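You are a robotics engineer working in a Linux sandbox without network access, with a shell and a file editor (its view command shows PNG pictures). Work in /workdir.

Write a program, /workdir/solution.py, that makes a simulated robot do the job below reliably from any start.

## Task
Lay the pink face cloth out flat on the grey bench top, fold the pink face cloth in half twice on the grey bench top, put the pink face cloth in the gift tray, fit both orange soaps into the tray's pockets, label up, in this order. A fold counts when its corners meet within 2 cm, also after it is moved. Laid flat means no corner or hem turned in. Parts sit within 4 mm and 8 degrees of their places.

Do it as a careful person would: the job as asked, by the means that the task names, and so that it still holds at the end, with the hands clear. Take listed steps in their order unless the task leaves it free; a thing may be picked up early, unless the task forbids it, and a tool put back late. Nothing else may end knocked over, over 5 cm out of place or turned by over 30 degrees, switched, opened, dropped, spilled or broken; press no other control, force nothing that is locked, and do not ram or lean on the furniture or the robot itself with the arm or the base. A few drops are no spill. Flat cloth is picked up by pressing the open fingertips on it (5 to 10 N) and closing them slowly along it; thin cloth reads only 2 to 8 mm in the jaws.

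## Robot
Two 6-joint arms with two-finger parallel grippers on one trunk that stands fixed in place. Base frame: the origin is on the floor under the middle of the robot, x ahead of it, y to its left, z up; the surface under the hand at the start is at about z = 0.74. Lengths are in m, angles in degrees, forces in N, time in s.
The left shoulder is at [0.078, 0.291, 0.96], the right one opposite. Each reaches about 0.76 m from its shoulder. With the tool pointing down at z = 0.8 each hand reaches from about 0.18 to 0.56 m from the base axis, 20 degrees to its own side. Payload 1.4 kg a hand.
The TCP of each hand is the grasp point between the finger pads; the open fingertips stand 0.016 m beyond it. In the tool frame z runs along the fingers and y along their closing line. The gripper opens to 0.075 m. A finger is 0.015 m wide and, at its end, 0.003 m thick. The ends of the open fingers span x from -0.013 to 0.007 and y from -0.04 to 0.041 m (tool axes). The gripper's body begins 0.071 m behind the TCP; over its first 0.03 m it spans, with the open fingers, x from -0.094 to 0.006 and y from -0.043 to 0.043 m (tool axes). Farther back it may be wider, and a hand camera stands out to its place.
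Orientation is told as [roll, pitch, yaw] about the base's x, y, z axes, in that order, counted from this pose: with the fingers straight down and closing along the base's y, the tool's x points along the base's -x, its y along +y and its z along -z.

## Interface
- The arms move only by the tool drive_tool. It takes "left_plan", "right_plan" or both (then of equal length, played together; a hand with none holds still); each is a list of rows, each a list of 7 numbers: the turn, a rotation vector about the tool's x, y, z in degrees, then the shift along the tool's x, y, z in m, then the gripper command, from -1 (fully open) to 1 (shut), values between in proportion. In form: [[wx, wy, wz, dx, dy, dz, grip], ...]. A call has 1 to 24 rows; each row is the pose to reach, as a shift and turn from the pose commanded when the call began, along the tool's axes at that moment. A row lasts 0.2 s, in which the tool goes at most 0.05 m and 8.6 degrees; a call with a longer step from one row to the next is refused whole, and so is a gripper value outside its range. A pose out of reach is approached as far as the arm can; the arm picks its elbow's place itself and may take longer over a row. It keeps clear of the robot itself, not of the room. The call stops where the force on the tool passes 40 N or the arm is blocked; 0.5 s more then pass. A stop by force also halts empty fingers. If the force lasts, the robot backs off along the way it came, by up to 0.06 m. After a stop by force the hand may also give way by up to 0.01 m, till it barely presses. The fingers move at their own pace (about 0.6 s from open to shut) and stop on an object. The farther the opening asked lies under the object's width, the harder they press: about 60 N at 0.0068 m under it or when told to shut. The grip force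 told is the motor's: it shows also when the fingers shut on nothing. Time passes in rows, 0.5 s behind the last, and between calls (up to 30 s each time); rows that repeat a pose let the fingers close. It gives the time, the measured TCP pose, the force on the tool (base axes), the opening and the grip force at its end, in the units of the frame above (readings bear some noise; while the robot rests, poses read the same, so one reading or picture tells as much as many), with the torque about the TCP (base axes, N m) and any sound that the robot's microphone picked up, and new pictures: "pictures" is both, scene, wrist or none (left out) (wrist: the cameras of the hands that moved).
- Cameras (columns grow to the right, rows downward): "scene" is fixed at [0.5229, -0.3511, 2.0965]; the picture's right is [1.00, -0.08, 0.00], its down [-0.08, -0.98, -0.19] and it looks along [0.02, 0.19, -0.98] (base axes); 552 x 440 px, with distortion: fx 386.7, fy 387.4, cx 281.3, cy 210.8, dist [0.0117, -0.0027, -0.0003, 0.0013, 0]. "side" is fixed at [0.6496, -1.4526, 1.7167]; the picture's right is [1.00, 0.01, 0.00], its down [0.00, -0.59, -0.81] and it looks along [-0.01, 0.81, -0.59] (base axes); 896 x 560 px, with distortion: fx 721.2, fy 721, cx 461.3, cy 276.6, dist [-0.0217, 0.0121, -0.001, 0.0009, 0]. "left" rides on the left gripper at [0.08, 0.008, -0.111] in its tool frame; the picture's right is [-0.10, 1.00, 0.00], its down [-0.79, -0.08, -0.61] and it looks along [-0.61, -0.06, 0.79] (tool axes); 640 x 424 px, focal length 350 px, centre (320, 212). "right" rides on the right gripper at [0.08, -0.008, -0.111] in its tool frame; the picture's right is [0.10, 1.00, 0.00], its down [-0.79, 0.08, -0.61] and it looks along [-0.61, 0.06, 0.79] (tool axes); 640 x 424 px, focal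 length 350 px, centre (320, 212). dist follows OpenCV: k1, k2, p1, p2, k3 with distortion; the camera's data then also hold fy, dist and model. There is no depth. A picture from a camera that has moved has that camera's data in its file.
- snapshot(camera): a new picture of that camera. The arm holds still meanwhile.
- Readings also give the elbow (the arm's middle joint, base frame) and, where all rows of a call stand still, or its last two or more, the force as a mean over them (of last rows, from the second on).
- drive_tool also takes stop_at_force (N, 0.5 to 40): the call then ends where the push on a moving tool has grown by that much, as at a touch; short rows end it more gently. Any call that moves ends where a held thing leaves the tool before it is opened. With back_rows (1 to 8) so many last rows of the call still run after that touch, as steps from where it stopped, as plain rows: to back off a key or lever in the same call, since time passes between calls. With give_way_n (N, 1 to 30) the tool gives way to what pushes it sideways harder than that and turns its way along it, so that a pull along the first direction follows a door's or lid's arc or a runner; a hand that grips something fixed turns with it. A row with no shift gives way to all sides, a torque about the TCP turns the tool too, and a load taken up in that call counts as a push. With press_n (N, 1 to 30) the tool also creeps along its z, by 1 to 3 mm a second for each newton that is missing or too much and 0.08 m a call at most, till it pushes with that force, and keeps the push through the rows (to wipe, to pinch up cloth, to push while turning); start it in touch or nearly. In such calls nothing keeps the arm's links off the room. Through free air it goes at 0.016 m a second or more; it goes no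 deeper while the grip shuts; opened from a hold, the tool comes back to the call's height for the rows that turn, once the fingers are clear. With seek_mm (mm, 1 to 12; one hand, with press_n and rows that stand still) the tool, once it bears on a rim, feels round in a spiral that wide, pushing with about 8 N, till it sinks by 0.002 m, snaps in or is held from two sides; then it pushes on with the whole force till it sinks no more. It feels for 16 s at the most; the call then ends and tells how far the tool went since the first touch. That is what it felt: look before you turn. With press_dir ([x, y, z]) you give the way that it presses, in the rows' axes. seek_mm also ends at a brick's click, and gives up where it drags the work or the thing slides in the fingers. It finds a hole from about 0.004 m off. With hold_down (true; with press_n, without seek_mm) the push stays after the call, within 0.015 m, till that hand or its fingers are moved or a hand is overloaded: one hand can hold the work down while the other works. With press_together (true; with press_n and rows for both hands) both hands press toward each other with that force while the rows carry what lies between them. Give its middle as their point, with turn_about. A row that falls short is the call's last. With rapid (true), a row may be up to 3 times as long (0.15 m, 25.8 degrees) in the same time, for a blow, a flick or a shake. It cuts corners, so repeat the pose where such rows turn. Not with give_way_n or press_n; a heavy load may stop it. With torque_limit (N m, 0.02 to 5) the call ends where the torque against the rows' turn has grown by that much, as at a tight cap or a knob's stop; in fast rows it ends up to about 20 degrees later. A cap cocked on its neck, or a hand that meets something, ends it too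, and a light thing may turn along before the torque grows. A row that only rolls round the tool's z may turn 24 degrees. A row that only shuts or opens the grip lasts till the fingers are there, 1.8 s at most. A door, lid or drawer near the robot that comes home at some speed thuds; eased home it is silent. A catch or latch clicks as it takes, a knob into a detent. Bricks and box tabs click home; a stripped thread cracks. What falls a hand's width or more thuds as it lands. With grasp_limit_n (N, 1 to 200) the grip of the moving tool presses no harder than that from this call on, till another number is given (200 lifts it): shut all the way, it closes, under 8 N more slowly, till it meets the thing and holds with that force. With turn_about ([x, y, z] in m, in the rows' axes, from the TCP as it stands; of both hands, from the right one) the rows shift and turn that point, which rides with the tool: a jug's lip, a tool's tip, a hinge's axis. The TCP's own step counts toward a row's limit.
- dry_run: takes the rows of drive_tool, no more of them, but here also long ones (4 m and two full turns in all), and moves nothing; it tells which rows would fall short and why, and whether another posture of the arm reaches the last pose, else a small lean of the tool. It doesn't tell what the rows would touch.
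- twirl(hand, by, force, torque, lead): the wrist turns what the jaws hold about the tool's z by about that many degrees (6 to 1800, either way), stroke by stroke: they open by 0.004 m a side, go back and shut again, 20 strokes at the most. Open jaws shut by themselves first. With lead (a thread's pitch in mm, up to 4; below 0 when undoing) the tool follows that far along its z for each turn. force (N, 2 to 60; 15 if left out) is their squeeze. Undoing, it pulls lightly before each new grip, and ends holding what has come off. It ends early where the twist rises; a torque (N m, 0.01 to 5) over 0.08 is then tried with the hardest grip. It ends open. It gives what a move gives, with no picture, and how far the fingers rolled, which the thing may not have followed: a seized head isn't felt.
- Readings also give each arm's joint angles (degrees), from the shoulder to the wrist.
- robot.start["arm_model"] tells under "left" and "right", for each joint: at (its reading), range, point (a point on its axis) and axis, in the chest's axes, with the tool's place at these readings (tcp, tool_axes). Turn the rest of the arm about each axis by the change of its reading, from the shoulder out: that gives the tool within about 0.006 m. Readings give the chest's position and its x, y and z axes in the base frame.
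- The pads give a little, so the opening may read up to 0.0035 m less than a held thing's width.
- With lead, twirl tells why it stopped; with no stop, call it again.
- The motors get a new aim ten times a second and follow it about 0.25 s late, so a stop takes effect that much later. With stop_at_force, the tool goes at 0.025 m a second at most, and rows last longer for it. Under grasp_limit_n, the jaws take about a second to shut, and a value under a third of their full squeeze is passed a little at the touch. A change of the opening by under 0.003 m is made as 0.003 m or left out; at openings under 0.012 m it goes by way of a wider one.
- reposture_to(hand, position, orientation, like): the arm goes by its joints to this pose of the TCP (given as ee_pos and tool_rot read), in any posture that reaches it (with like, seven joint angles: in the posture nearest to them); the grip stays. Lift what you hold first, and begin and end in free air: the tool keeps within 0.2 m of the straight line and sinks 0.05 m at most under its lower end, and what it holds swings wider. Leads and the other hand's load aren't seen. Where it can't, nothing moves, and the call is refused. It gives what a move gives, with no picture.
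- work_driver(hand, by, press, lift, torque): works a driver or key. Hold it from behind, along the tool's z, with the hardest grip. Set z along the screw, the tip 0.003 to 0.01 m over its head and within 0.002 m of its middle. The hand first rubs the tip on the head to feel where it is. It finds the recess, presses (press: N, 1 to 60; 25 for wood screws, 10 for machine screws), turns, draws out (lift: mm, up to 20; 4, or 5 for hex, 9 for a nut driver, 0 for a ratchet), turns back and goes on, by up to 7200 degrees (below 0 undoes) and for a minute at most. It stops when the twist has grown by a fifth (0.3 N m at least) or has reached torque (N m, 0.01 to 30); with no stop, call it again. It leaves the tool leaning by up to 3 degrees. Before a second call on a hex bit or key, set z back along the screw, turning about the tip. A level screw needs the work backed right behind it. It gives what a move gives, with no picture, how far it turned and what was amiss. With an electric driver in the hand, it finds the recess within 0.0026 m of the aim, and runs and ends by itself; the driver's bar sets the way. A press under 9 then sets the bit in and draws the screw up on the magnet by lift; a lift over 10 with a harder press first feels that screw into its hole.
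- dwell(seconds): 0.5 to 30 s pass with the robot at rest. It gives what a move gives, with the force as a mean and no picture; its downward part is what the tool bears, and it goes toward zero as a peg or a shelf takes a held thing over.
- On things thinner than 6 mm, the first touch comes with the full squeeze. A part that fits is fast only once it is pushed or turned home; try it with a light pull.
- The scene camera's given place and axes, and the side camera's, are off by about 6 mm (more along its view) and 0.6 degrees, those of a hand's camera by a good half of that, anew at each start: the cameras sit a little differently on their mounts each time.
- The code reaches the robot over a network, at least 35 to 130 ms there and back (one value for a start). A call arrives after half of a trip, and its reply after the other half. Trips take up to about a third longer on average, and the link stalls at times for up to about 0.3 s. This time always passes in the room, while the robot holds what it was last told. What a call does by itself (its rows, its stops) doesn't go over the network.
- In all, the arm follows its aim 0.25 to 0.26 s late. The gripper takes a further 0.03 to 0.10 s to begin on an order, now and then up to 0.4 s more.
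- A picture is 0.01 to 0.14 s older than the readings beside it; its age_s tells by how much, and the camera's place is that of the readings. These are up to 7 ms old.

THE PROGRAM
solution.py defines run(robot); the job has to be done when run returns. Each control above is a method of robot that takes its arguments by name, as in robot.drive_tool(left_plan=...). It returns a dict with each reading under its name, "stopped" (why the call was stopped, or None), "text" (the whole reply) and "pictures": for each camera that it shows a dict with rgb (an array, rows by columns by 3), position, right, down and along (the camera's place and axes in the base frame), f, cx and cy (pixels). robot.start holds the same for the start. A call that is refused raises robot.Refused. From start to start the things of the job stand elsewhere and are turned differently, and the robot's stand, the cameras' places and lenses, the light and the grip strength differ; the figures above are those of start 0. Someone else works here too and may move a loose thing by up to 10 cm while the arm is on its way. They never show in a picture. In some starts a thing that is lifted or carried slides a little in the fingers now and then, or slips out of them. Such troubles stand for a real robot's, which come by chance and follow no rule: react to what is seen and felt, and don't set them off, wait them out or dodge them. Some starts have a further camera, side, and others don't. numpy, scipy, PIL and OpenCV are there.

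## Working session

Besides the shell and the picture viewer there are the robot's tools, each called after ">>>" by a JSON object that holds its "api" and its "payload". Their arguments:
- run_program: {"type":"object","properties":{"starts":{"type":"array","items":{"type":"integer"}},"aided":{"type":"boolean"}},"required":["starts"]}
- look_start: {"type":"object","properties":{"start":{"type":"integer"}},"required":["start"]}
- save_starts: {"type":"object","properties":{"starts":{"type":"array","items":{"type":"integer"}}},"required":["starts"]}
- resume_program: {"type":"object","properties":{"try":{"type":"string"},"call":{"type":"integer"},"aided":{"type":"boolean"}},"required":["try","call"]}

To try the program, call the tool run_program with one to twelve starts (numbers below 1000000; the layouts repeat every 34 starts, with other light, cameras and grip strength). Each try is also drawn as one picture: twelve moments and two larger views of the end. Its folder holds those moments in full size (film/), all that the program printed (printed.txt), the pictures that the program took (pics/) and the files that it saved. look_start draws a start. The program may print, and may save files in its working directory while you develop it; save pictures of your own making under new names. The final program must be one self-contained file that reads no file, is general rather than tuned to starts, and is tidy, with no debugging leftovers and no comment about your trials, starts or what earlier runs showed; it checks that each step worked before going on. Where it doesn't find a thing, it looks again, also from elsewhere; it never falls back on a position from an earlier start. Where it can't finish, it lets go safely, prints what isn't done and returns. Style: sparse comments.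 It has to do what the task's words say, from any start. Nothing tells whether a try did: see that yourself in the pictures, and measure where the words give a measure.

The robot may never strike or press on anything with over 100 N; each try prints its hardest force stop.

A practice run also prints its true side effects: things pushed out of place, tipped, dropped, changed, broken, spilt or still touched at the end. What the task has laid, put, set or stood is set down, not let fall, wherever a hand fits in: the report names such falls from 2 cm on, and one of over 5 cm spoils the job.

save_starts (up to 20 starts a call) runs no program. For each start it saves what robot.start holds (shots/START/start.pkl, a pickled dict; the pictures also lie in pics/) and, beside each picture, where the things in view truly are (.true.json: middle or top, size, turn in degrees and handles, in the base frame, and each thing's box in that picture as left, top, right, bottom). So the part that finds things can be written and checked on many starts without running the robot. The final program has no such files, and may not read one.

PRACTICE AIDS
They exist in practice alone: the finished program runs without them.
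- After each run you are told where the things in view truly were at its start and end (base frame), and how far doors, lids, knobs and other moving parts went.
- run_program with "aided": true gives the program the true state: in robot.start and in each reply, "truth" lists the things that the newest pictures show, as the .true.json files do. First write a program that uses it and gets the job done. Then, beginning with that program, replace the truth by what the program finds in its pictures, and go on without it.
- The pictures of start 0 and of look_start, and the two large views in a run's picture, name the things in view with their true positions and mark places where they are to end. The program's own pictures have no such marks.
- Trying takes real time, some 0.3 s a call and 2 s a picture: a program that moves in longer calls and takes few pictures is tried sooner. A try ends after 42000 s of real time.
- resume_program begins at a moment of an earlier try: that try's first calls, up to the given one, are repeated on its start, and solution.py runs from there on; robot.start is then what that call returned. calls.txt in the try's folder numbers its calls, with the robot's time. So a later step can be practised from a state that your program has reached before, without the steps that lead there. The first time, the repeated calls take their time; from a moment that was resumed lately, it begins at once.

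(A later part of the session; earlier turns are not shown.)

```bash
cd /workdir; cat src/z_dev.py src/x31.py src/g_run.py; cat mk.sh
```

```text
import time, traceback
np.set_printoptions(precision=3, suppress=True, linewidth=220)
LOG = open('log.txt', 'w'); T0 = time.time(); TRUTH = {}; NOW = [0]; VAR = {}
def log(*a): print(*a, file=LOG, flush=True)
def dev_reply(r):
    NOW[0] = r.get('time_s', NOW[0])
    soaps = []
    for t in r.get('truth') or []:
        TRUTH[t['name']] = t
        if 'guest soap' in t['name']: soaps.append(t)
    if soaps: TRUTH['soaps'] = soaps
    extra = [l for l in r['text'].split('\n') if l.startswith(('stopped', 'left hand', 'right hand', 'sound', 'heard'))]
    if extra: log('  |', str(extra)[:230])
def dev_show(rig, hands, tag):
    for h in ([hands] if isinstance(hands, str) else hands):
        p, R = rig.pose(h); L = rig.reply
        log(f"  {tag:7s} t={L['time_s']:.0f} {h[0]} p={p} e={((p - rig.arms[h].goal[0]) * 1000).round(1)} rot={np.round(L[h + '_tool_rot'])} F={np.round(L.get(h + '_mean force', L[h + '_wrist_force']))} w={L[h + '_width']} ff={L[h + '_finger_force']}")
def dev_side(rig):
    try: dev_reply(rig.robot.snapshot(camera='side'))
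    except Exception: pass
def dev_outline(o):
    c = TRUTH.get('pink face cloth'); s = ''
    if c:
        oc = np.array(c['own_corners']); s = f"open={c['lies_open']} top={c['top_z']} oc={oc.round(3).tolist()}"
    log(f"LOOK t={NOW[0]:.0f}/{time.time() - T0:.0f} area={o.area / CLOTH ** 2:.2f} angles={[round(k.angle) for k in o.corners]} {s}")
def dev_gaps(tag, u, v):
    c = TRUTH.get('pink face cloth')
    if not c: return
    oc = np.array(c['own_corners']); B = np.array([u, v])
    log('GAPS', tag, ' '.join(f"{i}-{j}:{((B @ (oc[i, :2] - oc[j, :2])) * 1000).round().astype(int).tolist()}" for i, j in ((1, 0), (2, 3), (0, 3), (1, 2))), 'z', ((oc[:, 2] - BENCH) * 1000).round().astype(int).tolist(), 'max', round(1000 * max(norm(a[:2] - b[:2]) for a in oc for b in oc)))
def which(robot):
    k = np.array(robot.start['pictures']['scene']['position'])
    return min(KEYS, key=lambda i: np.linalg.norm(KEYS[i] - k))

def dev_pose(pose): return f"{(pose[0] * 1000).round(1)} {Rot.from_matrix(pose[1]).as_euler('xyz', degrees=True).round(1)}".replace('  ', ' ')
def dev_misfit():
    t = TRUTH.get('wooden gift tray')
    if not t: return ''
    tray = level_pose(t['centre'], 0.772, t['yaw'])
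    fits = [(misfit(level_pose(s['centre'], s['centre'][2], s['yaw']), tray, k), s['tilt']) for s in TRUTH.get('soaps', []) for k in (0, 1)]
    return ' '.join(f"true {(f[0][0] * 1000).round(1)} {f[0][1]:.0f} {f[1]}" for f in fits if norm(f[0][0][:2]) < 0.04) + f" tray {t['centre'][:2]} {t['yaw']}"

def dev_resync(rig):
    for h in HANDS:
        R = tool(55 * SIGN[h]); p = over((0.21, 0.53 * SIGN[h]), 0.17, R)
        rig.reply = rig.robot.reposture_to(hand=h, position=p.tolist(), orientation=Rot.from_matrix(R @ DOWN).as_euler('xyz', degrees=True).tolist())
        rig.arms[h].sent = rig.arms[h].goal = (p, R)
def true_pairs(u, v):
    """fold 1: {hand: top - bottom}"""
    oc = np.array(TRUTH['pink face cloth']['own_corners']); k = np.argsort(-oc[:, :2] @ v); out = {}
    for h, pair in zip(HANDS, (k[:2], k[2:])):
        b, t = pair[np.argsort(oc[pair, 2])]; out[h] = (t, b)
    return out
def dev_state(tag, u, v):
    c = TRUTH['pink face cloth']; oc = np.array(c['own_corners']); B = np.array([u, v]); P = VAR.get('pairs')
    if not P: return
    r = lambda a: np.round(np.asarray(a) * 1000).astype(int).tolist()
    A, Bq, C, D = P['right'][1], P['right'][0], P['left'][0], P['left'][1]
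    d = lambda i, j: r(B @ (oc[i, :2] - oc[j, :2]))
    far = norm(oc[A, :2] - oc[D, :2]) > 0.15
    log('ST', tag, f"B-A{d(Bq, A)} C-D{d(C, D)}" if far else f"B{d(Bq, A)} C{d(C, A)} D{d(D, A)} max={round(1000 * max(norm(a[:2] - b[:2]) for a in oc for b in oc))}",
        'z', r(oc[[A, Bq, C, D], 2] - BENCH), 'A', r(B @ oc[A, :2]), *(['D', r(B @ oc[D, :2])] if far else []), 'top', r(c['top_z'] - BENCH), f't={NOW[0]:.0f}')
    SHOTS.append((NOW[0], tag, oc[[A, Bq, C, D]].tolist())); __import__('json').dump(SHOTS, open('shots.json', 'w'))
SHOTS = []
dev_gaps = dev_state
def dev_track(tag, job, u, v):
    """own corners (ordered as at the flat look) and fingertips, in u, v"""
    oc = np.array(TRUTH['pink face cloth']['own_corners'])[VAR['order']]; B = np.array([u, v])
    r = lambda a: np.round(np.asarray(a) * 1000).astype(int).tolist()
    f = lambda p: r(np.r_[B @ p[:2], p[2] - BENCH])
    log('TR', tag, 'L tip', f(tips(*job.rig.pose('left'))), 'C', f(oc[0]), 'D', f(oc[3]), 'sh', r(B @ job.shift['left']), '| R tip', f(tips(*job.rig.pose('right'))), 'B', f(oc[1]), 'A', f(oc[2]), 'sh', r(B @ job.shift['right']), 'top', r(TRUTH['pink face cloth']['top_z'] - BENCH))
def dev_order(quad):
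    oc = np.array(TRUTH['pink face cloth']['own_corners'])[:, :2]
    VAR['order'] = k = [int(np.argmin(np.linalg.norm((oc - oc.mean(0)) - (q - quad.mean(0)), axis=1))) for q in quad]
    VAR['pairs'] = dict(left=(k[0], k[3]), right=(k[1], k[2]))
def dev_bite(job, spots, u, v):
    job.rig.stay(HANDS, pictures='wrist'); dev_reply(job.rig.robot.snapshot(camera='scene')); dev_track('pinch', job, u, v)
    oc = np.array(TRUTH['pink face cloth']['own_corners'])[VAR['order']]
    log('BITE', *[f"{h[0]} gauged {(s.at - s.mark) @ u * 1000:.0f} true {265 - (oc[j, :2] - oc[i, :2]) @ u * 1000:.0f}" for (h, s), (i, j) in zip(spots.items(), ((0, 3), (1, 2)))])
def dev_view(job, tag, hand, xy, way):
    P = VAR['pairs']; oc = np.array(TRUTH['pink face cloth']['own_corners'])[[P['right'][1], P['right'][0], P['left'][0], P['left'][1]]]
    rig = job.rig; pic = dict(rig.reply['pictures'][hand]); pic['rgb'] = np.asarray(pic['rgb'], np.uint8)
    __import__('pickle').dump(dict(pic=pic, pose=rig.pose(hand), hand=hand, xy=xy + job.shift[hand], way=way, oc=oc, mounts=rig.arms[hand].mounts, floor=job.floor[hand]), open(f'view_{tag}_{NOW[0]:.0f}.pkl', 'wb'))
    log('  view', tag, hand)

def dev_tray(job, o):
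    w = job.spine; c = points_of(job.tray, BED)[:2]; rel = (o.points - c) @ np.array([w, left_of(w)]).T
    log('BED along', (rel[:, 0].min() * 1000).round(), (rel[:, 0].max() * 1000).round(), 'across', (rel[:, 1].min() * 1000).round(), (rel[:, 1].max() * 1000).round(), 'area', round(o.area / CLOTH ** 2, 3), 'overhang', round(job.overhang(o.points), 3), 'tray', job.tray[0][:2].round(3))
def quiet(f):
    def g(*a, **k):
        try: return f(*a, **k)
        except (KeyError, TypeError): return None
    return g
dev_state, dev_track, dev_order, dev_misfit = map(quiet, (dev_state, dev_track, dev_order, dev_misfit))
real_run=run
def run(robot):
    dev_reply(robot.start); VAR['cap']=CAP
    try: real_run(robot)
    except Exception: log('  | EXC',traceback.format_exc()[-600:])
    log('END',NOW[0],dev_misfit())
CAP=420


def run(robot):
    rig = Rig(robot)
    cloth, soaps = Cloth(rig), Soaps(rig)
    left = ['folding the cloth and putting it in the tray', 'fitting the soaps']
    try:
        for step in (cloth.finish, soaps.fill):
            step()
            left.pop(0)
    except (Failed, robot.Refused) as why:
        print(f'Not done: {" and ".join(left)} ({why}).')
    try:
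        cloth.let_go()
        rig.park()
    except (Failed, robot.Refused) as why:
        print(f'The hands could not be parked ({why}).')
#!/bin/sh
cd /workdir; cat src/a_base.py src/b_vision.py src/c_rig.py $(ls src/d_*.py 2>/dev/null) src/e_cloth.py $(ls src/f_*.py 2>/dev/null) src/z_dev.py keys.py "$@" > solution.py
```

```bash
cd /workdir; cat r4.py; python3 r4.py 043 044 045; cat r5.py; python3 r5.py 044 045
```

```text
import re,glob,sys,numpy as np
n=lambda s:[np.array(eval(x),float) for x in re.findall(r'\[[^\[\]]*\]',s)]
rows=[]; X=[]
for d in sorted(sum([glob.glob(f'runs/{r}_start*') for r in sys.argv[1:]],[])):
    L=open(d+'/log.txt').read().split('\n')
    for i,l in enumerate(L):
        if l.startswith('ST fold1') and 'B-A' in l:
            j=max(k for k in range(i) if L[k].startswith('FOLD1'))
            seg=L[j:i+1]
            tr=[n(s) for s in seg if s.startswith('TR lay')]
            if len(tr)<3: continue
            f=n(l); g={}
            oc0=np.array(eval([s for s in L[:j] if s.startswith('LOOK')][-1].split('oc=')[1]))[:,:2]*1000
            k=np.argsort(oc0[:,0]); u=oc0[k[2:]].mean(0)-oc0[k[:2]].mean(0); u/=np.linalg.norm(u); v=np.array([-u[1],u[0]])
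            q=oc0@np.array([u,v]).T; far=q[k[2:]]; far=far[np.argsort(-far[:,1])]
            for s in seg:
                if s.startswith('BITE'):
                    w=s.split()
                    if 'gauged' in s: g={'l':float(w[3]),'r':float(w[8])}
                    else: g[w[1][0]]=float(w[2])
            W={s.split()[2]:float(re.search(r'w=([\d.]+)',s).group(1))*1000 for s in seg if s.strip().startswith('carry') and float(re.search(r'w=([\d.]+)',s).group(1))<0.01}
            s0={}
            for s in seg:
                if s.strip().startswith('sight') and 'None' not in s:
                    s0.setdefault(s.split()[1][0],[]).append([np.array(list(map(float,x.split()))) for x in re.findall(r'\[([^\]]*)\]',s)])
            o=f'{d[5:]:12s} GAP {f[1][0]:3.0f} {f[0][0]:3.0f} mean {(f[0][0]+f[1][0])/2:5.1f} v {(f[0][1]+f[1][1])/2:5.1f}'
            row=[(f[0][0]+f[1][0])/2,(f[0][1]+f[1][1])/2]
            for h,k,fr in (('l',0,far[0]),('r',4,far[1])):
                t=tr[-1]; slide=fr[0]-tr[0][k+2][0]; seen=(s0[h][-1][0]+s0[h][-1][1]-s0[h][-3][1])@u
                o+=f' | g{g[h]:.0f} w{W[h]:.1f} slide {slide:.0f} seen {seen:.0f} sum {slide+seen:.0f}'
                row+=[g[h],W[h],slide,seen]
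            rows.append((row[0],o.replace(', ',','))); X.append(row+[int(d[5:8])])
for _,o in sorted(rows): print(o)
np.save('v/r4.npy',X)
044_start39  GAP -72 -58 mean -65.0 v -12.0 | g35 w4.9 slide 134 seen -20 sum 114 | g37 w3.8 slide 98 seen 11 sum 109
045_start92  GAP  -9 -12 mean -10.5 v  -9.0 | g36 w3.8 slide 120 seen -10 sum 110 | g34 w4.2 slide 103 seen 12 sum 115
045_start80  GAP -16   4 mean  -6.0 v  -5.5 | g37 w3.9 slide 119 seen -12 sum 107 | g41 w3.9 slide 113 seen 12 sum 125
045_start77  GAP  -3  -7 mean  -5.0 v -12.5 | g37 w4.8 slide 117 seen -3 sum 114 | g35 w3.7 slide 110 seen -2 sum 108
044_start19  GAP  -2  -4 mean  -3.0 v  -7.0 | g33 w3.6 slide 135 seen -14 sum 121 | g36 w3.0 slide 90 seen 16 sum 106
044_start44  GAP  -1  -4 mean  -2.5 v -10.0 | g35 w3.4 slide 114 seen -2 sum 113 | g35 w3.8 slide 109 seen 3 sum 112
044_start53  GAP  -1  -3 mean  -2.0 v  -7.0 | g32 w4.6 slide 120 seen -10 sum 110 | g34 w3.6 slide 101 seen 13 sum 114
045_start83  GAP  -9   6 mean  -1.5 v  -7.5 | g35 w3.5 slide 125 seen -21 sum 104 | g39 w4.6 slide 98 seen 15 sum 114
045_start69  GAP   3  -3 mean   0.0 v -11.5 | g36 w4.0 slide 122 seen -9 sum 113 | g38 w3.6 slide 110 seen 3 sum 114
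044_start4   GAP   3   1 mean   2.0 v  -7.5 | g33 w4.5 slide 123 seen -10 sum 113 | g38 w4.0 slide 124 seen -9 sum 115
044_start10  GAP   2   3 mean   2.5 v  -8.0 | g36 w3.7 slide 126 seen -11 sum 115 | g35 w4.0 slide 108 seen 2 sum 110
045_start84  GAP  -4   9 mean   2.5 v   0.5 | g40 w3.8 slide 129 seen -12 sum 118 | g37 w3.8 slide 89 seen 27 sum 116
045_start71  GAP   0   8 mean   4.0 v  -2.5 | g37 w4.0 slide 124 seen -5 sum 118 | g38 w4.0 slide 101 seen 19 sum 121
045_start75  GAP  13  -2 mean   5.5 v -15.5 | g36 w3.9 slide 119 seen -10 sum 109 | g41 w3.9 slide 103 seen 11 sum 114
045_start82  GAP  13   0 mean   6.5 v -14.0 | g35 w3.6 slide 126 seen -18 sum 108 | g39 w3.8 slide 100 seen 11 sum 111
045_start68  GAP   5   9 mean   7.0 v  -9.5 | g36 w3.6 slide 129 seen -17 sum 112 | g40 w4.8 slide 120 seen 3 sum 123
044_start29  GAP   5  11 mean   8.0 v -10.0 | g39 w4.6 slide 139 seen -23 sum 116 | g42 w4.0 slide 125 seen 6 sum 131
044_start38  GAP   8  12 mean  10.0 v  -7.5 | g36 w4.7 slide 127 seen -11 sum 116 | g40 w4.3 slide 124 seen -5 sum 119
044_start2   GAP  11  11 mean  11.0 v -12.5 | g35 w4.6 slide 120 seen -1 sum 119 | g41 w5.0 slide 116 seen 4 sum 120
044_start63  GAP  10  13 mean  11.5 v  -5.0 | g40 w4.2 slide 144 seen -31 sum 113 | g43 w5.1 slide 116 seen 7 sum 123
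044_start36  GAP  17   7 mean  12.0 v -11.0 | g31 w3.6 slide 111 seen -0 sum 111 | g39 w3.8 slide 104 seen 7 sum 112
044_start5   GAP   8  16 mean  12.0 v   0.0 | g36 w4.8 slide 135 seen -27 sum 108 | g40 w4.6 slide 112 seen 2 sum 114
045_start94  GAP   8  19 mean  13.5 v   0.0 | g50 w4.1 slide 135 seen -12 sum 123 | g34 w3.8 slide 108 seen 10 sum 118
045_start99  GAP  22  13 mean  17.5 v  -7.5 | g45 w4.4 slide 150 seen -20 sum 130 | g37 w3.7 slide 99 seen 27 sum 126
import re,glob,sys,numpy as np
n=lambda s:[np.array(eval(x),float) for x in re.findall(r'\[[^\[\]]*\]',s)]
r=lambda a:np.round(a).astype(int).tolist()
for d in sorted(sum([glob.glob(f'runs/{x}_start*') for x in sys.argv[1:]],[])):
    L=open(d+'/log.txt').read().split('\n')
    for i,l in enumerate(L):
        if l.startswith('ST fold2') and 'max' in l:
            j=max(k for k in range(i) if L[k].startswith('FOLD2'))
            seg=L[j:i+1]; tr=[n(s) for s in seg if s.startswith('TR lay')]
            if len(tr)<3: continue
            f=n(l); prev=[s for s in L[:j] if s.startswith('ST fold')][-1]; g=n(prev)
            si=[[np.array(list(map(float,x.split()))) for x in re.findall(r'\[([^\]]*)\]',s)] for s in seg if s.strip().startswith('sight') and 'None' not in s]
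            ga=[s.split()[2:] for s in seg if s.strip().startswith('gauge')]
            w=[float(re.search(r'w=([\d.]+)',s).group(1))*1000 for s in seg if s.strip().startswith('pinch')]
            pit=re.search(r'rot=\[([^\]]*)\]',[s for s in seg if s.strip().startswith('pinch')][-1]).group(1)
            print(d[5:].ljust(12),'pre',r(g[0]),r(g[1]),'FIN',*[r(x) for x in f[:3]],'| D-A',*[r((t[2]-t[6])[:2]) for t in tr],'D-tip',r(tr[2][2]-tr[2][0]),'Amv',r((tr[2][6]-tr[0][6])[:2]),'sights',*[r(s[0]) for s in si[-4:]],ga[-1],w,pit)
044_start10  pre [3, -6] [2, -10] FIN [-6, -2] [-14, -4] [-1, 2] | D-A [-9, 100] [-10, 68] [-8, 57] D-tip [47, 21, -3] Amv [0, -1] sights [-2, -1] [-5, 6] [2, -1] [0, -1] ['in=-0.2', 'side=-3.0', 'level=3.7'] [8.0] -18.  -1.   4.
044_start19  pre [-4, -6] [-2, -8] FIN [-4, 3] [-21, -1] [-8, -7] | D-A [-16, 109] [-13, 76] [-12, 65] D-tip [39, 27, 4] Amv [0, 0] sights [-7, -1] [1, 8] [0, 0] [-1, 1] ['in=-1.2', 'side=1.2', 'level=4.7'] [7.9] -18.  -0.  -2.
044_start2   pre [11, -12] [11, -13] FIN [-11, -11] [-7, -29] [-10, 1] | D-A [-5, 99] [-2, 49] [1, 37] D-tip [35, 21, -1] Amv [0, -1] sights [-4, -2] [-1, -11] [0, -1] [-3, 1] ['in=-0.9', 'side=2.4', 'level=4.2'] [8.3] -18.  -0.   2.
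044_start29  pre [11, -11] [5, -9] FIN [-10, -13] [-10, -16] [1, -8] | D-A [-2, 89] [-3, 71] [-3, 59] D-tip [36, 13, 0] Amv [0, 0] sights [1, -3] [-7, 24] [1, -2] [0, 0] ['in=-2.2', 'side=3.0', 'level=3.7'] [7.0] -17.  -1.   4.
044_start36  pre [-7, -11] [-4, -18] FIN [-6, -11] [-12, -10] [3, 5] | D-A [-12, 93] [-9, 56] [-4, 46] D-tip [29, 19, -4] Amv [0, -4] sights [-8, -2] [3, 0] [1, -1] [0, -3] ['in=-3.0', 'side=-1.0', 'level=3.3'] [7.8] -17.   0.  -4.
044_start38  pre [12, -7] [8, -8] FIN [-7, -13] [-11, -3] [4, 1] | D-A [-7, 87] [-8, 62] [-6, 51] D-tip [35, 10, -4] Amv [0, -1] sights [-1, -1] [-6, 15] [0, -2] [-3, -2] ['in=-1.6', 'side=1.5', 'level=4.1'] [8.4] -17.  -1.   2.
044_start39  pre [-58, -6] [-72, -18] FIN [-15, 45] [-21, 66] [7, 10] | D-A [-16, 104] [-12, 85] [-9, 74] D-tip [49, 17, -5] Amv [0, -1] sights [-7, -2] [0, 21] [-1, -4] [-4, -1] ['in=2.3', 'side=0.2', 'level=6.5'] [9.5] -18.  -0.   8.
044_start4   pre [1, -7] [3, -8] FIN [-7, -3] [-8, -3] [4, -1] | D-A [-3, 95] [-5, 64] [-5, 52] D-tip [38, 12, -3] Amv [0, 0] sights [0, -3] [-7, 9] [0, -2] [-2, -1] ['in=-3.7', 'side=3.1', 'level=3.7'] [7.5] -17.  -1.   2.
044_start44  pre [-4, -11] [-1, -9] FIN [-8, 3] [-10, -2] [1, 0] | D-A [-11, 100] [-13, 72] [-11, 61] D-tip [43, 26, 0] Amv [0, 0] sights [-3, -2] [-4, 13] [1, -2] [0, -1] ['in=-0.8', 'side=0.6', 'level=3.8'] [8.0] -18.  -0.  -2.
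044_start5   pre [16, 0] [8, 0] FIN [3, -16] [0, -17] [21, -3] | D-A [1, 108] [1, 88] [-1, 75] D-tip [35, 12, 0] Amv [0, 0] sights [2, 3] [-10, 20] [-2, -2] [-1, -1] ['in=0.8', 'side=0.9', 'level=4.0'] [8.0] -16.   0.  12.
044_start53  pre [-3, -7] [-1, -7] FIN [-6, 1] [-13, 3] [1, -1] | D-A [-4, 99] [-8, 66] [-4, 58] D-tip [43, 21, 1] Amv [0, -1] sights [-6, -1] [-3, 8] [0, 1] [0, -1] ['in=-1.2', 'side=2.7', 'level=5.3'] [8.3] -17.   0.   7.
044_start63  pre [13, -4] [10, -6] FIN [-4, -14] [-8, -10] [6, 0] | D-A [-3, 89] [-1, 72] [-3, 60] D-tip [36, 7, -3] Amv [1, -1] sights [1, -1] [-7, 25] [1, -1] [1, -3] ['in=-2.5', 'side=3.4', 'level=4.1'] [7.8] -17.  -1.   4.
045_start68  pre [-9, -10] [-8, -7] FIN [-9, -9] [-6, -15] [9, -10] | D-A [-9, 101] [-7, 84] [-4, 67] D-tip [40, 21, -1] Amv [0, 0] sights [0, -1] [3, 22] [1, -3] [1, -2] ['in=-3.2', 'side=-3.5', 'level=2.5'] [7.0] -16.   0.   2.
045_start69  pre [-3, -12] [3, -11] FIN [-11, 2] [-10, 2] [5, 0] | D-A [-21, 96] [-19, 66] [-17, 54] D-tip [35, 15, -3] Amv [1, -1] sights [-6, 1] [0, 9] [0, -1] [1, -1] ['in=1.3', 'side=-0.8', 'level=4.2'] [7.8] -16.  -1.   1.
045_start71  pre [8, -2] [0, -3] FIN [-1, -8] [-15, -13] [2, -8] | D-A [1, 113] [8, 64] [6, 50] D-tip [41, 19, -2] Amv [0, -1] sights [-4, -1] [3, -12] [-2, 0] [-1, -1] ['in=-1.7', 'side=-0.9', 'level=3.3'] [8.8] -18.  -0.   3.
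045_start75  pre [-2, -15] [13, -16] FIN [-15, 2] [-17, -10] [-9, 7] | D-A [-11, 87] [-10, 46] [-11, 35] D-tip [32, 13, -2] Amv [0, -1] sights [-8, -2] [-2, -2] [-1, -2] [-2, 1] ['in=-1.8', 'side=1.1', 'level=3.6'] [6.6] -17.   1.   3.
045_start77  pre [-7, -16] [-3, -9] FIN [-12, 6] [-23, -8] [-13, -6] | D-A [-7, 103] [-9, 66] [-7, 55] D-tip [44, 26, 0] Amv [0, -1] sights [3, -1] [-4, 0] [-2, -2] [-2, 2] ['in=-1.0', 'side=1.3', 'level=3.0'] [7.1000000000000005] -16.  -1.  -1.
045_start80  pre [4, -5] [-16, -6] FIN [-6, -4] [-5, -20] [6, -19] | D-A [-7, 110] [2, 81] [4, 66] D-tip [45, 27, -1] Amv [0, 0] sights [4, 1] [6, 12] [2, -2] [1, -1] ['in=-1.5', 'side=3.3', 'level=3.1'] [6.7] -17.  -0.  -1.
045_start82  pre [0, -15] [13, -13] FIN [-14, -3] [-14, -4] [-7, 9] | D-A [-18, 88] [-18, 56] [-15, 43] D-tip [30, 14, 2] Amv [0, 0] sights [-5, -3] [-3, 6] [2, -2] [0, -1] ['in=-2.2', 'side=1.4', 'level=3.3'] [7.2] -18.  -1.   1.
045_start83  pre [6, -5] [-9, -10] FIN [-6, -4] [-8, 2] [7, -7] | D-A [-18, 104] [-11, 92] [-8, 80] D-tip [53, 27, -5] Amv [1, 0] sights [-2, -1] [-3, 31] [3, 0] [3, -1] ['in=-1.2', 'side=-2.6', 'level=4.4'] [8.1] -17.  -1.  13.
045_start84  pre [9, 2] [-4, -1] FIN [-1, -11] [-14, -16] [4, -13] | D-A [0, 104] [5, 72] [6, 58] D-tip [46, 11, 4] Amv [0, -1] sights [-1, -1] [-4, 8] [3, -1] [0, -1] ['in=-2.6', 'side=1.3', 'level=3.7'] [8.0] -17.  -1.  12.
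045_start92  pre [-12, -7] [-9, -11] FIN [-5, 10] [-12, -4] [-1, -14] | D-A [-12, 117] [-7, 80] [-6, 64] D-tip [42, 31, 2] Amv [1, 0] sights [-2, -1] [2, 3] [-1, -3] [-4, -1] ['in=-3.6', 'side=-0.2', 'level=3.4'] [6.8] -16.   1.  -0.
045_start94  pre [19, 7] [8, -7] FIN [3, -20] [-6, -23] [8, -20] | D-A [0, 115] [-1, 79] [4, 69] D-tip [42, 24, 1] Amv [0, -1] sights [-3, 0] [-2, 4] [2, 1] [1, 1] ['in=1.5', 'side=-0.4', 'level=4.5'] [7.8] -18.  -1.  13.
045_start99  pre [13, -8] [22, -7] FIN [-8, -11] [-14, -19] [3, 5] | D-A [-16, 88] [-11, 58] [-9, 46] D-tip [29, 10, 2] Amv [0, -1] sights [-2, -2] [2, 11] [1, -1] [0, -1] ['in=-1.3', 'side=-1.9', 'level=3.6'] [7.4] -17.  -0.   5.
```

```bash
cd /workdir; cat src/a_base.py src/c_rig.py
```

```text
"""Spread a face cloth, fold it twice, lay it in the gift tray and seat two soaps."""
import itertools
import math
import re

import cv2
import numpy as np
from scipy.optimize import least_squares
from scipy.spatial.transform import Rotation as Rot

BENCH = 0.74
TIP = 0.016
SPAN = 0.075
CLOTH = 0.265
SIGN = {'left': 1.0, 'right': -1.0}
HANDS = tuple(SIGN)
UP = np.array([0.0, 0.0, 1.0])
DOWN = np.diag([-1.0, 1.0, -1.0])


class Failed(Exception):
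    """A step that did not work."""


# ---------------------------------------------------------------- geometry

def norm(v):
    return float(np.linalg.norm(v))


def unit(v):
    return np.asarray(v, float) / max(norm(v), 1e-9)


def bearing(v):
    return math.degrees(math.atan2(v[1], v[0]))


def heading(a):
    return np.array([math.cos(math.radians(a)), math.sin(math.radians(a))])


def left_of(v):
    return np.array([-v[1], v[0]])


def wrap(a, period=360):
    return (a + period / 2) % period - period / 2


def rx(a):
    c, s = math.cos(a), math.sin(a)
    return np.array([[1, 0, 0], [0, c, -s], [0, s, c]])


def ry(a):
    c, s = math.cos(a), math.sin(a)
    return np.array([[c, 0, s], [0, 1, 0], [-s, 0, c]])


def rz(a):
    c, s = math.cos(a), math.sin(a)
    return np.array([[c, -s, 0], [s, c, 0], [0, 0, 1]])


def turn_of(vector):
    return cv2.Rodrigues(np.asarray(vector, float))[0]


def turn_between(a, b):
    return Rot.from_matrix(a.T @ b).as_rotvec()


def tool(yaw, pitch=0.0, roll=0.0):
    """Fingers down and closing across `yaw`; pitch points them along it, roll to its left."""
    return rz(math.radians(yaw)) @ rx(math.radians(roll)) @ ry(-math.radians(pitch)) @ DOWN


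def over(xy, height, R):
    """TCP position that has the fingertips `height` above the bench at xy."""
    return np.array([xy[0], xy[1], BENCH + height]) - TIP * R[:, 2]


def tips(p, R):
    return p + TIP * R[:, 2]


# ---------------------------------------------------------------- arm model

UPPER, FORE, WRIST, BEND = 0.264, 0.2522, 0.0737, math.radians(13.76)
HAND = np.array([0.044, 0.0, 0.1666])
LIMITS = np.radians([[-144, 169], [-84, 114], [38, 171], [-82, 82], [7, 173], [-112, 112]])
STIFFNESS = np.array([80.0, 80.0, 80.0, 10.0, 10.0, 10.0])
FRICTION = np.radians([0.3, 1.2, 0.9, 0.65, 0.4, 0.55])
# Spheres round the gripper, the wrist and the camera: tool x, y, z and radius.
BULK = np.array([[0, 0.03, 0, 0.012], [0, -0.03, 0, 0.012], [-0.02, 0.04, -0.09, 0.022],
                 [-0.02, -0.04, -0.09, 0.022], [-0.06, 0, -0.095, 0.045],
                 [-0.044, 0, -0.1666, 0.069], [0.09, 0, -0.111, 0.02]])
PLATFORM = np.array([0.175, 0.41, 0.865])


def base_of(hand):
    return np.array([0.06, 0.3 * SIGN[hand], 0.96])


def forward(hand, q):
    """TCP position, orientation and position Jacobian at joint angles q."""
    s = SIGN[hand]
    A = rz(-s * q[0])

    def link(a):
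        return A[:, 0] * math.sin(a) + UP * math.cos(a)

    shoulder = base_of(hand) + 0.02 * A[:, 0]
    elbow = shoulder + UPPER * link(q[1])
    knuckle = elbow + FORE * link(q[1] + q[2] - BEND)
    pitch = q[1] + q[2] + q[3]
    wrist = knuckle + WRIST * link(pitch)
    B = A @ ry(pitch - math.pi)
    C = B @ rx(s * (q[4] - math.pi / 2))
    R = C @ rz(s * q[5]) @ DOWN
    p = wrist + R @ HAND
    axes = np.array([-s * UP, A[:, 1], A[:, 1], A[:, 1], s * B[:, 0], s * C[:, 2]])
    points = np.array([base_of(hand), shoulder, elbow, knuckle, wrist, wrist])
    return p, R, np.cross(axes, p - points).T


def inverse(hand, p, R):
    s = SIGN[hand]
    w = p - R @ HAND - base_of(hand)
    azimuth = math.atan2(w[1], w[0])
    M = rz(-azimuth) @ R @ DOWN
    pitch = math.atan2(M[0, 2], M[2, 2]) + math.pi
    x = math.hypot(w[0], w[1]) - 0.02 - WRIST * math.sin(pitch)
    z = w[2] - WRIST * math.cos(pitch)
    k = (x * x + z * z - UPPER ** 2 - FORE ** 2) / (2 * UPPER * FORE)
    if abs(k) > 1:
        return None
    bend = math.acos(k)
    lift = math.atan2(x, z) - math.atan2(FORE * math.sin(bend), UPPER + FORE * k)
    side = math.asin(-max(-1.0, min(1.0, M[1, 2])))
    return np.array([-s * azimuth, lift, bend + BEND, pitch - lift - bend - BEND,
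                     s * side + math.pi / 2, s * math.atan2(M[1, 0], M[1, 1])])


def reaches(hand, p, R):
    q = inverse(hand, p, R)
    if q is None or (q < LIMITS[:, 0]).any() or (q > LIMITS[:, 1]).any():
        return False
    centres = p + BULK[:, :3] @ R.T
    beyond = np.maximum(np.c_[centres[:, 0], abs(centres[:, 1]), centres[:, 2]] - PLATFORM, 0)
    post = np.linalg.norm(centres[:, :2] - base_of(hand)[:2], axis=1) - 0.06
    return bool((np.minimum(np.linalg.norm(beyond, axis=1), post) > BULK[:, 3]).all())


def gap_between(a, b):
    """Free room between two grippers at poses a and b."""
    ca, cb = a[0] + BULK[:, :3] @ a[1].T, b[0] + BULK[:, :3] @ b[1].T
    return float((np.linalg.norm(ca[:, None] - cb, axis=2) - BULK[:, 3, None] - BULK[:, 3]).min())


def leaning(hand, xy, height, R):
    """The pose nearest to R with the fingertips at a place, leaning as far as the reach needs."""
    out = unit(np.asarray(xy) - base_of(hand)[:2])
    axis = np.array([out[1], -out[0], 0])
    for twist in (0, 10, -10, 20, -20, 35, -35):
        for tilt in [*range(0, 76, 2), *range(-2, -30, -2)]:
            Q = turn_of(axis * math.radians(tilt)) @ rz(math.radians(twist)) @ R
            if reaches(hand, over(xy, height, Q), Q):
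                return over(xy, height, Q), Q
    raise Failed(f'the {hand} hand cannot reach [{xy[0]:.2f}, {xy[1]:.2f}]')


def grasps(hand, xy, wanted, slack=0):
    """Ways to set the fingertips down at xy, near one of the (yaw, roll) wanted: (cost, orientation)."""
    found = []
    margin = 0.012 * unit(np.asarray(xy) - base_of(hand)[:2])
    for rank, (yaw, roll) in enumerate(wanted):
        for off in range(-slack, slack + 1, 10 if slack > 20 else 5):
            for pitch in range(-32, 37, 4):
                R = tool(yaw + off, pitch, roll)
                if all(reaches(hand, over(xy + k * margin, z, R), R) for k, z in ((-0.5, -0.02), (1, 0), (1, 0.04))):
                    found.append((abs(off) + 0.7 * abs(pitch) + 12 * rank, R))
    return sorted(found, key=lambda f: f[0])


def across(direction):
    """Both ways of closing the fingers across a direction."""
    return [(bearing(direction), 0), (bearing(direction) + 180, 0)]


def along(inward, lean):
    """Both ways of closing the fingers along a direction, pointing into it by `lean`."""
    return [(bearing(inward) - 90, lean), (bearing(inward) + 90, -lean)]


def yaw_of(R):
    return bearing(R[:, 1]) - 90


def pitch_of(R):
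    return math.degrees(math.asin(R[:2, 2] @ heading(yaw_of(R))))


# ---------------------------------------------------------------- motion

class Arm:
    """What one arm was told, what it is meant to do, and how it lags."""

    def __init__(self, pose, width):
        self.sent = self.goal = pose
        self.width = width
        self.adrift = False
        self.side = np.zeros(6)
        self.lead = np.array([-FRICTION, FRICTION])
        self.mounts = []
        self.grey = None


class Rig:
    """Moves the hands through absolute poses, leading each joint by its friction."""

    def __init__(self, robot):
        self.robot = robot
        self.reply = robot.start
        self.scene = None, None
        self.has_side = 'side' in self.reply.get('pictures', {})
        self.arms = {h: Arm(self.pose(h), 0.0 if self.squeeze(h) > 3 else self.width(h)) for h in HANDS}
        for hand in HANDS:
            if hand in self.reply.get('pictures', {}):
                self.hand_view(hand)

    def pose(self, hand):
        R = Rot.from_euler('xyz', self.reply[hand + '_tool_rot'], degrees=True).as_matrix() @ DOWN
        return np.array(self.reply[hand + '_ee_pos'], float), R

    def width(self, hand):
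        return self.reply[hand + '_width']

    def squeeze(self, hand):
        return self.reply[hand + '_finger_force']

    def aims(self, hand, poses, push):
        arm = self.arms[hand]
        before, aims = inverse(hand, *arm.goal), []
        for p, R, width in poses:
            q = inverse(hand, p, R)
            if q is not None and before is not None:
                arm.side = np.clip(arm.side + (q - before) / math.radians(0.25), -1, 1)
                lead = arm.lead.mean(0) + arm.side * (arm.lead[1] - arm.lead[0]) / 2
                if push:
                    lead = lead - push * forward(hand, q)[2][2] / STIFFNESS
                p, R, _ = forward(hand, q + lead)
            aims.append((p, R, width))
            before = q
        return aims

    @staticmethod
    def subdivide(starts, paths, step, degrees):
        rows, now = {h: [] for h in paths}, dict(starts)
        for stops in zip(*paths.values()):
            legs, count = {}, 1
            for hand, stop in zip(paths, stops):
                p0, R0, w0 = now[hand]
                now[hand] = p, R, w = [old if new is None else new for old, new in zip(now[hand], stop)]
                legs[hand] = p0, R0, w0, p - p0, turn_between(R0, R), w - w0
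                count = max(count, math.ceil(norm(p - p0) / step - 1e-6),
                            math.ceil(math.degrees(norm(legs[hand][4])) / degrees - 1e-6))
            for hand, (p0, R0, w0, dp, dr, dw) in legs.items():
                rows[hand] += [(p0 + f * dp, R0 @ turn_of(f * dr), w0 + f * dw)
                               for f in np.arange(1, count + 1) / count]
        return rows

    def plans(self, rows):
        plans = {}
        for hand, poses in rows.items():
            (p0, R0), before = self.arms[hand].sent, np.zeros(3)
            plan = plans[hand + '_plan'] = []
            for p, R, width in poses:
                turn = np.degrees(turn_between(R0, R))
                before = min((turn, turn - 360 * unit(turn)), key=lambda t: norm(t - before))
                plan.append(np.r_[before, R0.T @ (p - p0), np.clip(round(1 - 2 * width / SPAN, 4), -1, 1)].tolist())
        return plans

    def feasible(self, rows):
        sparse = {h: r[::-math.ceil(len(r) / 24)][::-1] for h, r in rows.items()}
        text = self.robot.dry_run(**self.plans(sparse))['text']
        if 'fall short' in text: log('  | DRY', text[:200])  #DEV
        return 'fall short' not in text

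    def move(self, paths, step=0.03, push=0.0, hold=0, check=False, pictures=None, **options):
        """Play paths of (position, orientation, opening), None keeping a value; True if not cut short."""
        arms = {h: self.arms[h] for h in paths}
        sides = {h: a.side for h, a in arms.items()}
        pace = 3 if options.get('rapid') else 1
        poses = self.subdivide({h: (*a.goal, a.width) for h, a in arms.items()}, paths, step, 7.5 * pace)
        aims = {h: self.aims(h, poses[h], push) for h in arms}
        rows = self.subdivide({h: (*a.sent, a.width) for h, a in arms.items()}, aims, 0.049 * pace, 8.4 * pace)
        if check and not self.feasible(rows):
            for hand, arm in arms.items():
                arm.side = sides[hand]
            return False
        rows = {h: r + r[-1:] * hold for h, r in rows.items()}
        left = len(next(iter(rows.values())))
        while left:
            done = min(left, 24)
            extra = {'pictures': pictures} if pictures and done == left else {}
            self.reply = self.robot.drive_tool(**self.plans({h: r[:done] for h, r in rows.items()}),
                                               **options, **extra)
            dev_reply(self.reply)  #DEV
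            short = re.findall(r'out of reach.*?row (\d+).*?short by ([\d.]+) m', self.reply['text'])
            if short:
                done = min(int(row) for row, _ in short)
            for hand, arm in arms.items():
                *arm.sent, arm.width = rows[hand][done - 1]
                arm.adrift |= bool(short)
            if self.reply['stopped'] or any(float(by) > 0.003 for _, by in short):
                for hand, arm in arms.items():
                    arm.goal, arm.side = self.pose(hand), np.zeros(6)
                    if self.reply['stopped']:
                        arm.sent = arm.goal
                return False
            rows, left = {h: r[done:] for h, r in rows.items()}, left - done
        for hand, arm in arms.items():
            arm.goal = poses[hand][-1][:2]
        return True

    def stay(self, hands, rows=1, **options):
        return self.move({h: [(None, None, None)] * rows for h in hands}, **options)

    def grip(self, hands, width, **options):
        return self.move({h: [(None, None, width)] for h in hands}, **options)

    def travel(self, goals, width=None, then=None, **options):
        """Go to poses through free air along the joints' own arcs, and on through `then`."""
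        paths = {}
        for hand, goal in goals.items():
            q0, q1 = inverse(hand, *self.arms[hand].goal), inverse(hand, *goal)
            paths[hand] = [(*goal, width)] if q0 is None else (q0, q1)
        count = 1
        for hand, ends in paths.items():
            if len(ends) == 2:
                (p0, R0), (p1, R1) = self.arms[hand].goal, goals[hand]
                count = max(count, math.ceil(norm(p1 - p0) / 0.037),
                            math.ceil(math.degrees(norm(turn_between(R0, R1))) / 7))
        for hand, ends in paths.items():
            if len(ends) == 2:
                floor = min(self.arms[hand].goal[0][2], goals[hand][0][2])
                steps = [forward(hand, ends[0] + (ends[1] - ends[0]) * k / count)[:2] for k in range(1, count + 1)]
                paths[hand] = [(np.r_[p[:2], max(p[2], floor)], R, width) for p, R in steps]
            else:
                paths[hand] = ends * count
            paths[hand] += then[hand] if then else []
        return self.move(paths, step=0.044, check=True, **options)

    def settle(self, hands, within=0.002, tries=3, **options):
        """Work off what the joints' friction has left of the error."""
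        for _ in range(tries):
            astray = []
            for hand in hands:
                arm, now = self.arms[hand], self.pose(hand)
                if norm(now[0] - arm.goal[0]) < within and norm(turn_between(now[1], arm.goal[1])) < 0.02:
                    continue
                wanted, reached = inverse(hand, *arm.goal), inverse(hand, *now)
                if wanted is None or reached is None:
                    continue
                astray.append(hand)
                for j, error in enumerate(wanted - reached):
                    if abs(error) > math.radians(0.07):
                        if abs(arm.side[j]) > 0.9:
                            arm.lead[int(arm.side[j] > 0), j] += 0.9 * error
                        arm.side[j] = math.copysign(1, error)
                arm.lead = np.clip(arm.lead, np.array([-FRICTION, FRICTION]) - 0.025,
                                   np.array([-FRICTION, FRICTION]) + 0.025)
            if not astray:
                break
            self.stay(hands, 2, **options)

    def rise(self, hands, height, width=None):
        """Straight up until the fingertips are that high."""
        paths = {}
        for hand in hands:
            p, R = self.arms[hand].goal
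            end = tips(p, R)
            if end[2] < BENCH + height - 0.002:
                paths[hand] = [(*leaning(hand, end[:2], height, R), width)]
        return self.move(paths) if paths else True

    def park(self, hands=HANDS):
        """Out of the way at the sides, with open fingers."""
        goals = {}
        for hand in hands:
            R = tool(55 * SIGN[hand])
            goal = over((0.21, 0.53 * SIGN[hand]), 0.17, R), R
            if norm(self.arms[hand].goal[0] - goal[0]) > 0.01:
                goals[hand] = goal
        self.rise(goals, 0.1)
        if goals and not self.travel(goals, SPAN):
            for hand in goals:
                self.arms[hand].adrift = True
        for hand, (p, R) in goals.items():
            arm = self.arms[hand]
            if arm.adrift:
                rpy = Rot.from_matrix(R @ DOWN).as_euler('xyz', degrees=True)
                try:
                    self.reply = self.robot.reposture_to(hand=hand, position=p.tolist(), orientation=rpy.tolist())
                except self.robot.Refused:
                    continue
                dev_show(self, hand, 'reposture')  #DEV
                arm.sent = arm.goal = self.pose(hand) if self.reply['stopped'] else (p, R)
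                arm.side, arm.adrift = np.zeros(6), False

    def hand_view(self, hand):
        """The hand camera's picture in the last reply, placed by the fingertips that it shows."""
        if hand not in self.reply.get('pictures', {}):
            self.stay([hand], pictures='wrist')
        arm, view = self.arms[hand], View(self.reply['pictures'][hand])
        p, R = self.pose(hand)
        if self.width(hand) > 0.035 and self.squeeze(hand) < 2:
            error = view.mount_error(p, R, self.width(hand))
            if error is not None:
                arm.mounts.append(error)
        if arm.mounts:
            view.at = view.at + R @ np.median(arm.mounts, 0)
        view.hide_gripper(p, R, self.width(hand))
        view.balance()
        return view

    def fixed_view(self, camera='scene'):
        reply = self.robot.snapshot(camera=camera)
        dev_reply(reply)  #DEV
        view = View(reply['pictures'][camera])
        ahead = [[0.3, -0.3, BENCH], [0.75, -0.3, BENCH], [0.75, 0.35, BENCH], [0.3, 0.35, BENCH]]
        region = cv2.fillConvexPoly(np.zeros_like(view.seen), view.pixels(ahead).astype(np.int32), 1)
        view.balance(region > 0)
        return view

    def outlooks(self):
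        """Views of the bench: the scene camera's first, then those from elsewhere."""
        self.park()
        if self.scene[0] is not self.reply:
            self.scene = self.reply, self.fixed_view()
        yield self.scene[1]
        yield self.fixed_view()
        if self.has_side:
            yield self.fixed_view('side')
        for y in (0.25, 0.0):
            for hand in HANDS:
                R = tool(0, 55)
                if self.travel({hand: leaning(hand, (0.4, y * SIGN[hand]), 0.4, R)}, hold=1, pictures='wrist'):
                    view = self.hand_view(hand)
                    self.park()
                    yield view

    def search(self, finder, what):
        for view in self.outlooks():
            found = finder(view)
            if found:
                return found
        raise Failed(f'{what} is not to be seen')
```

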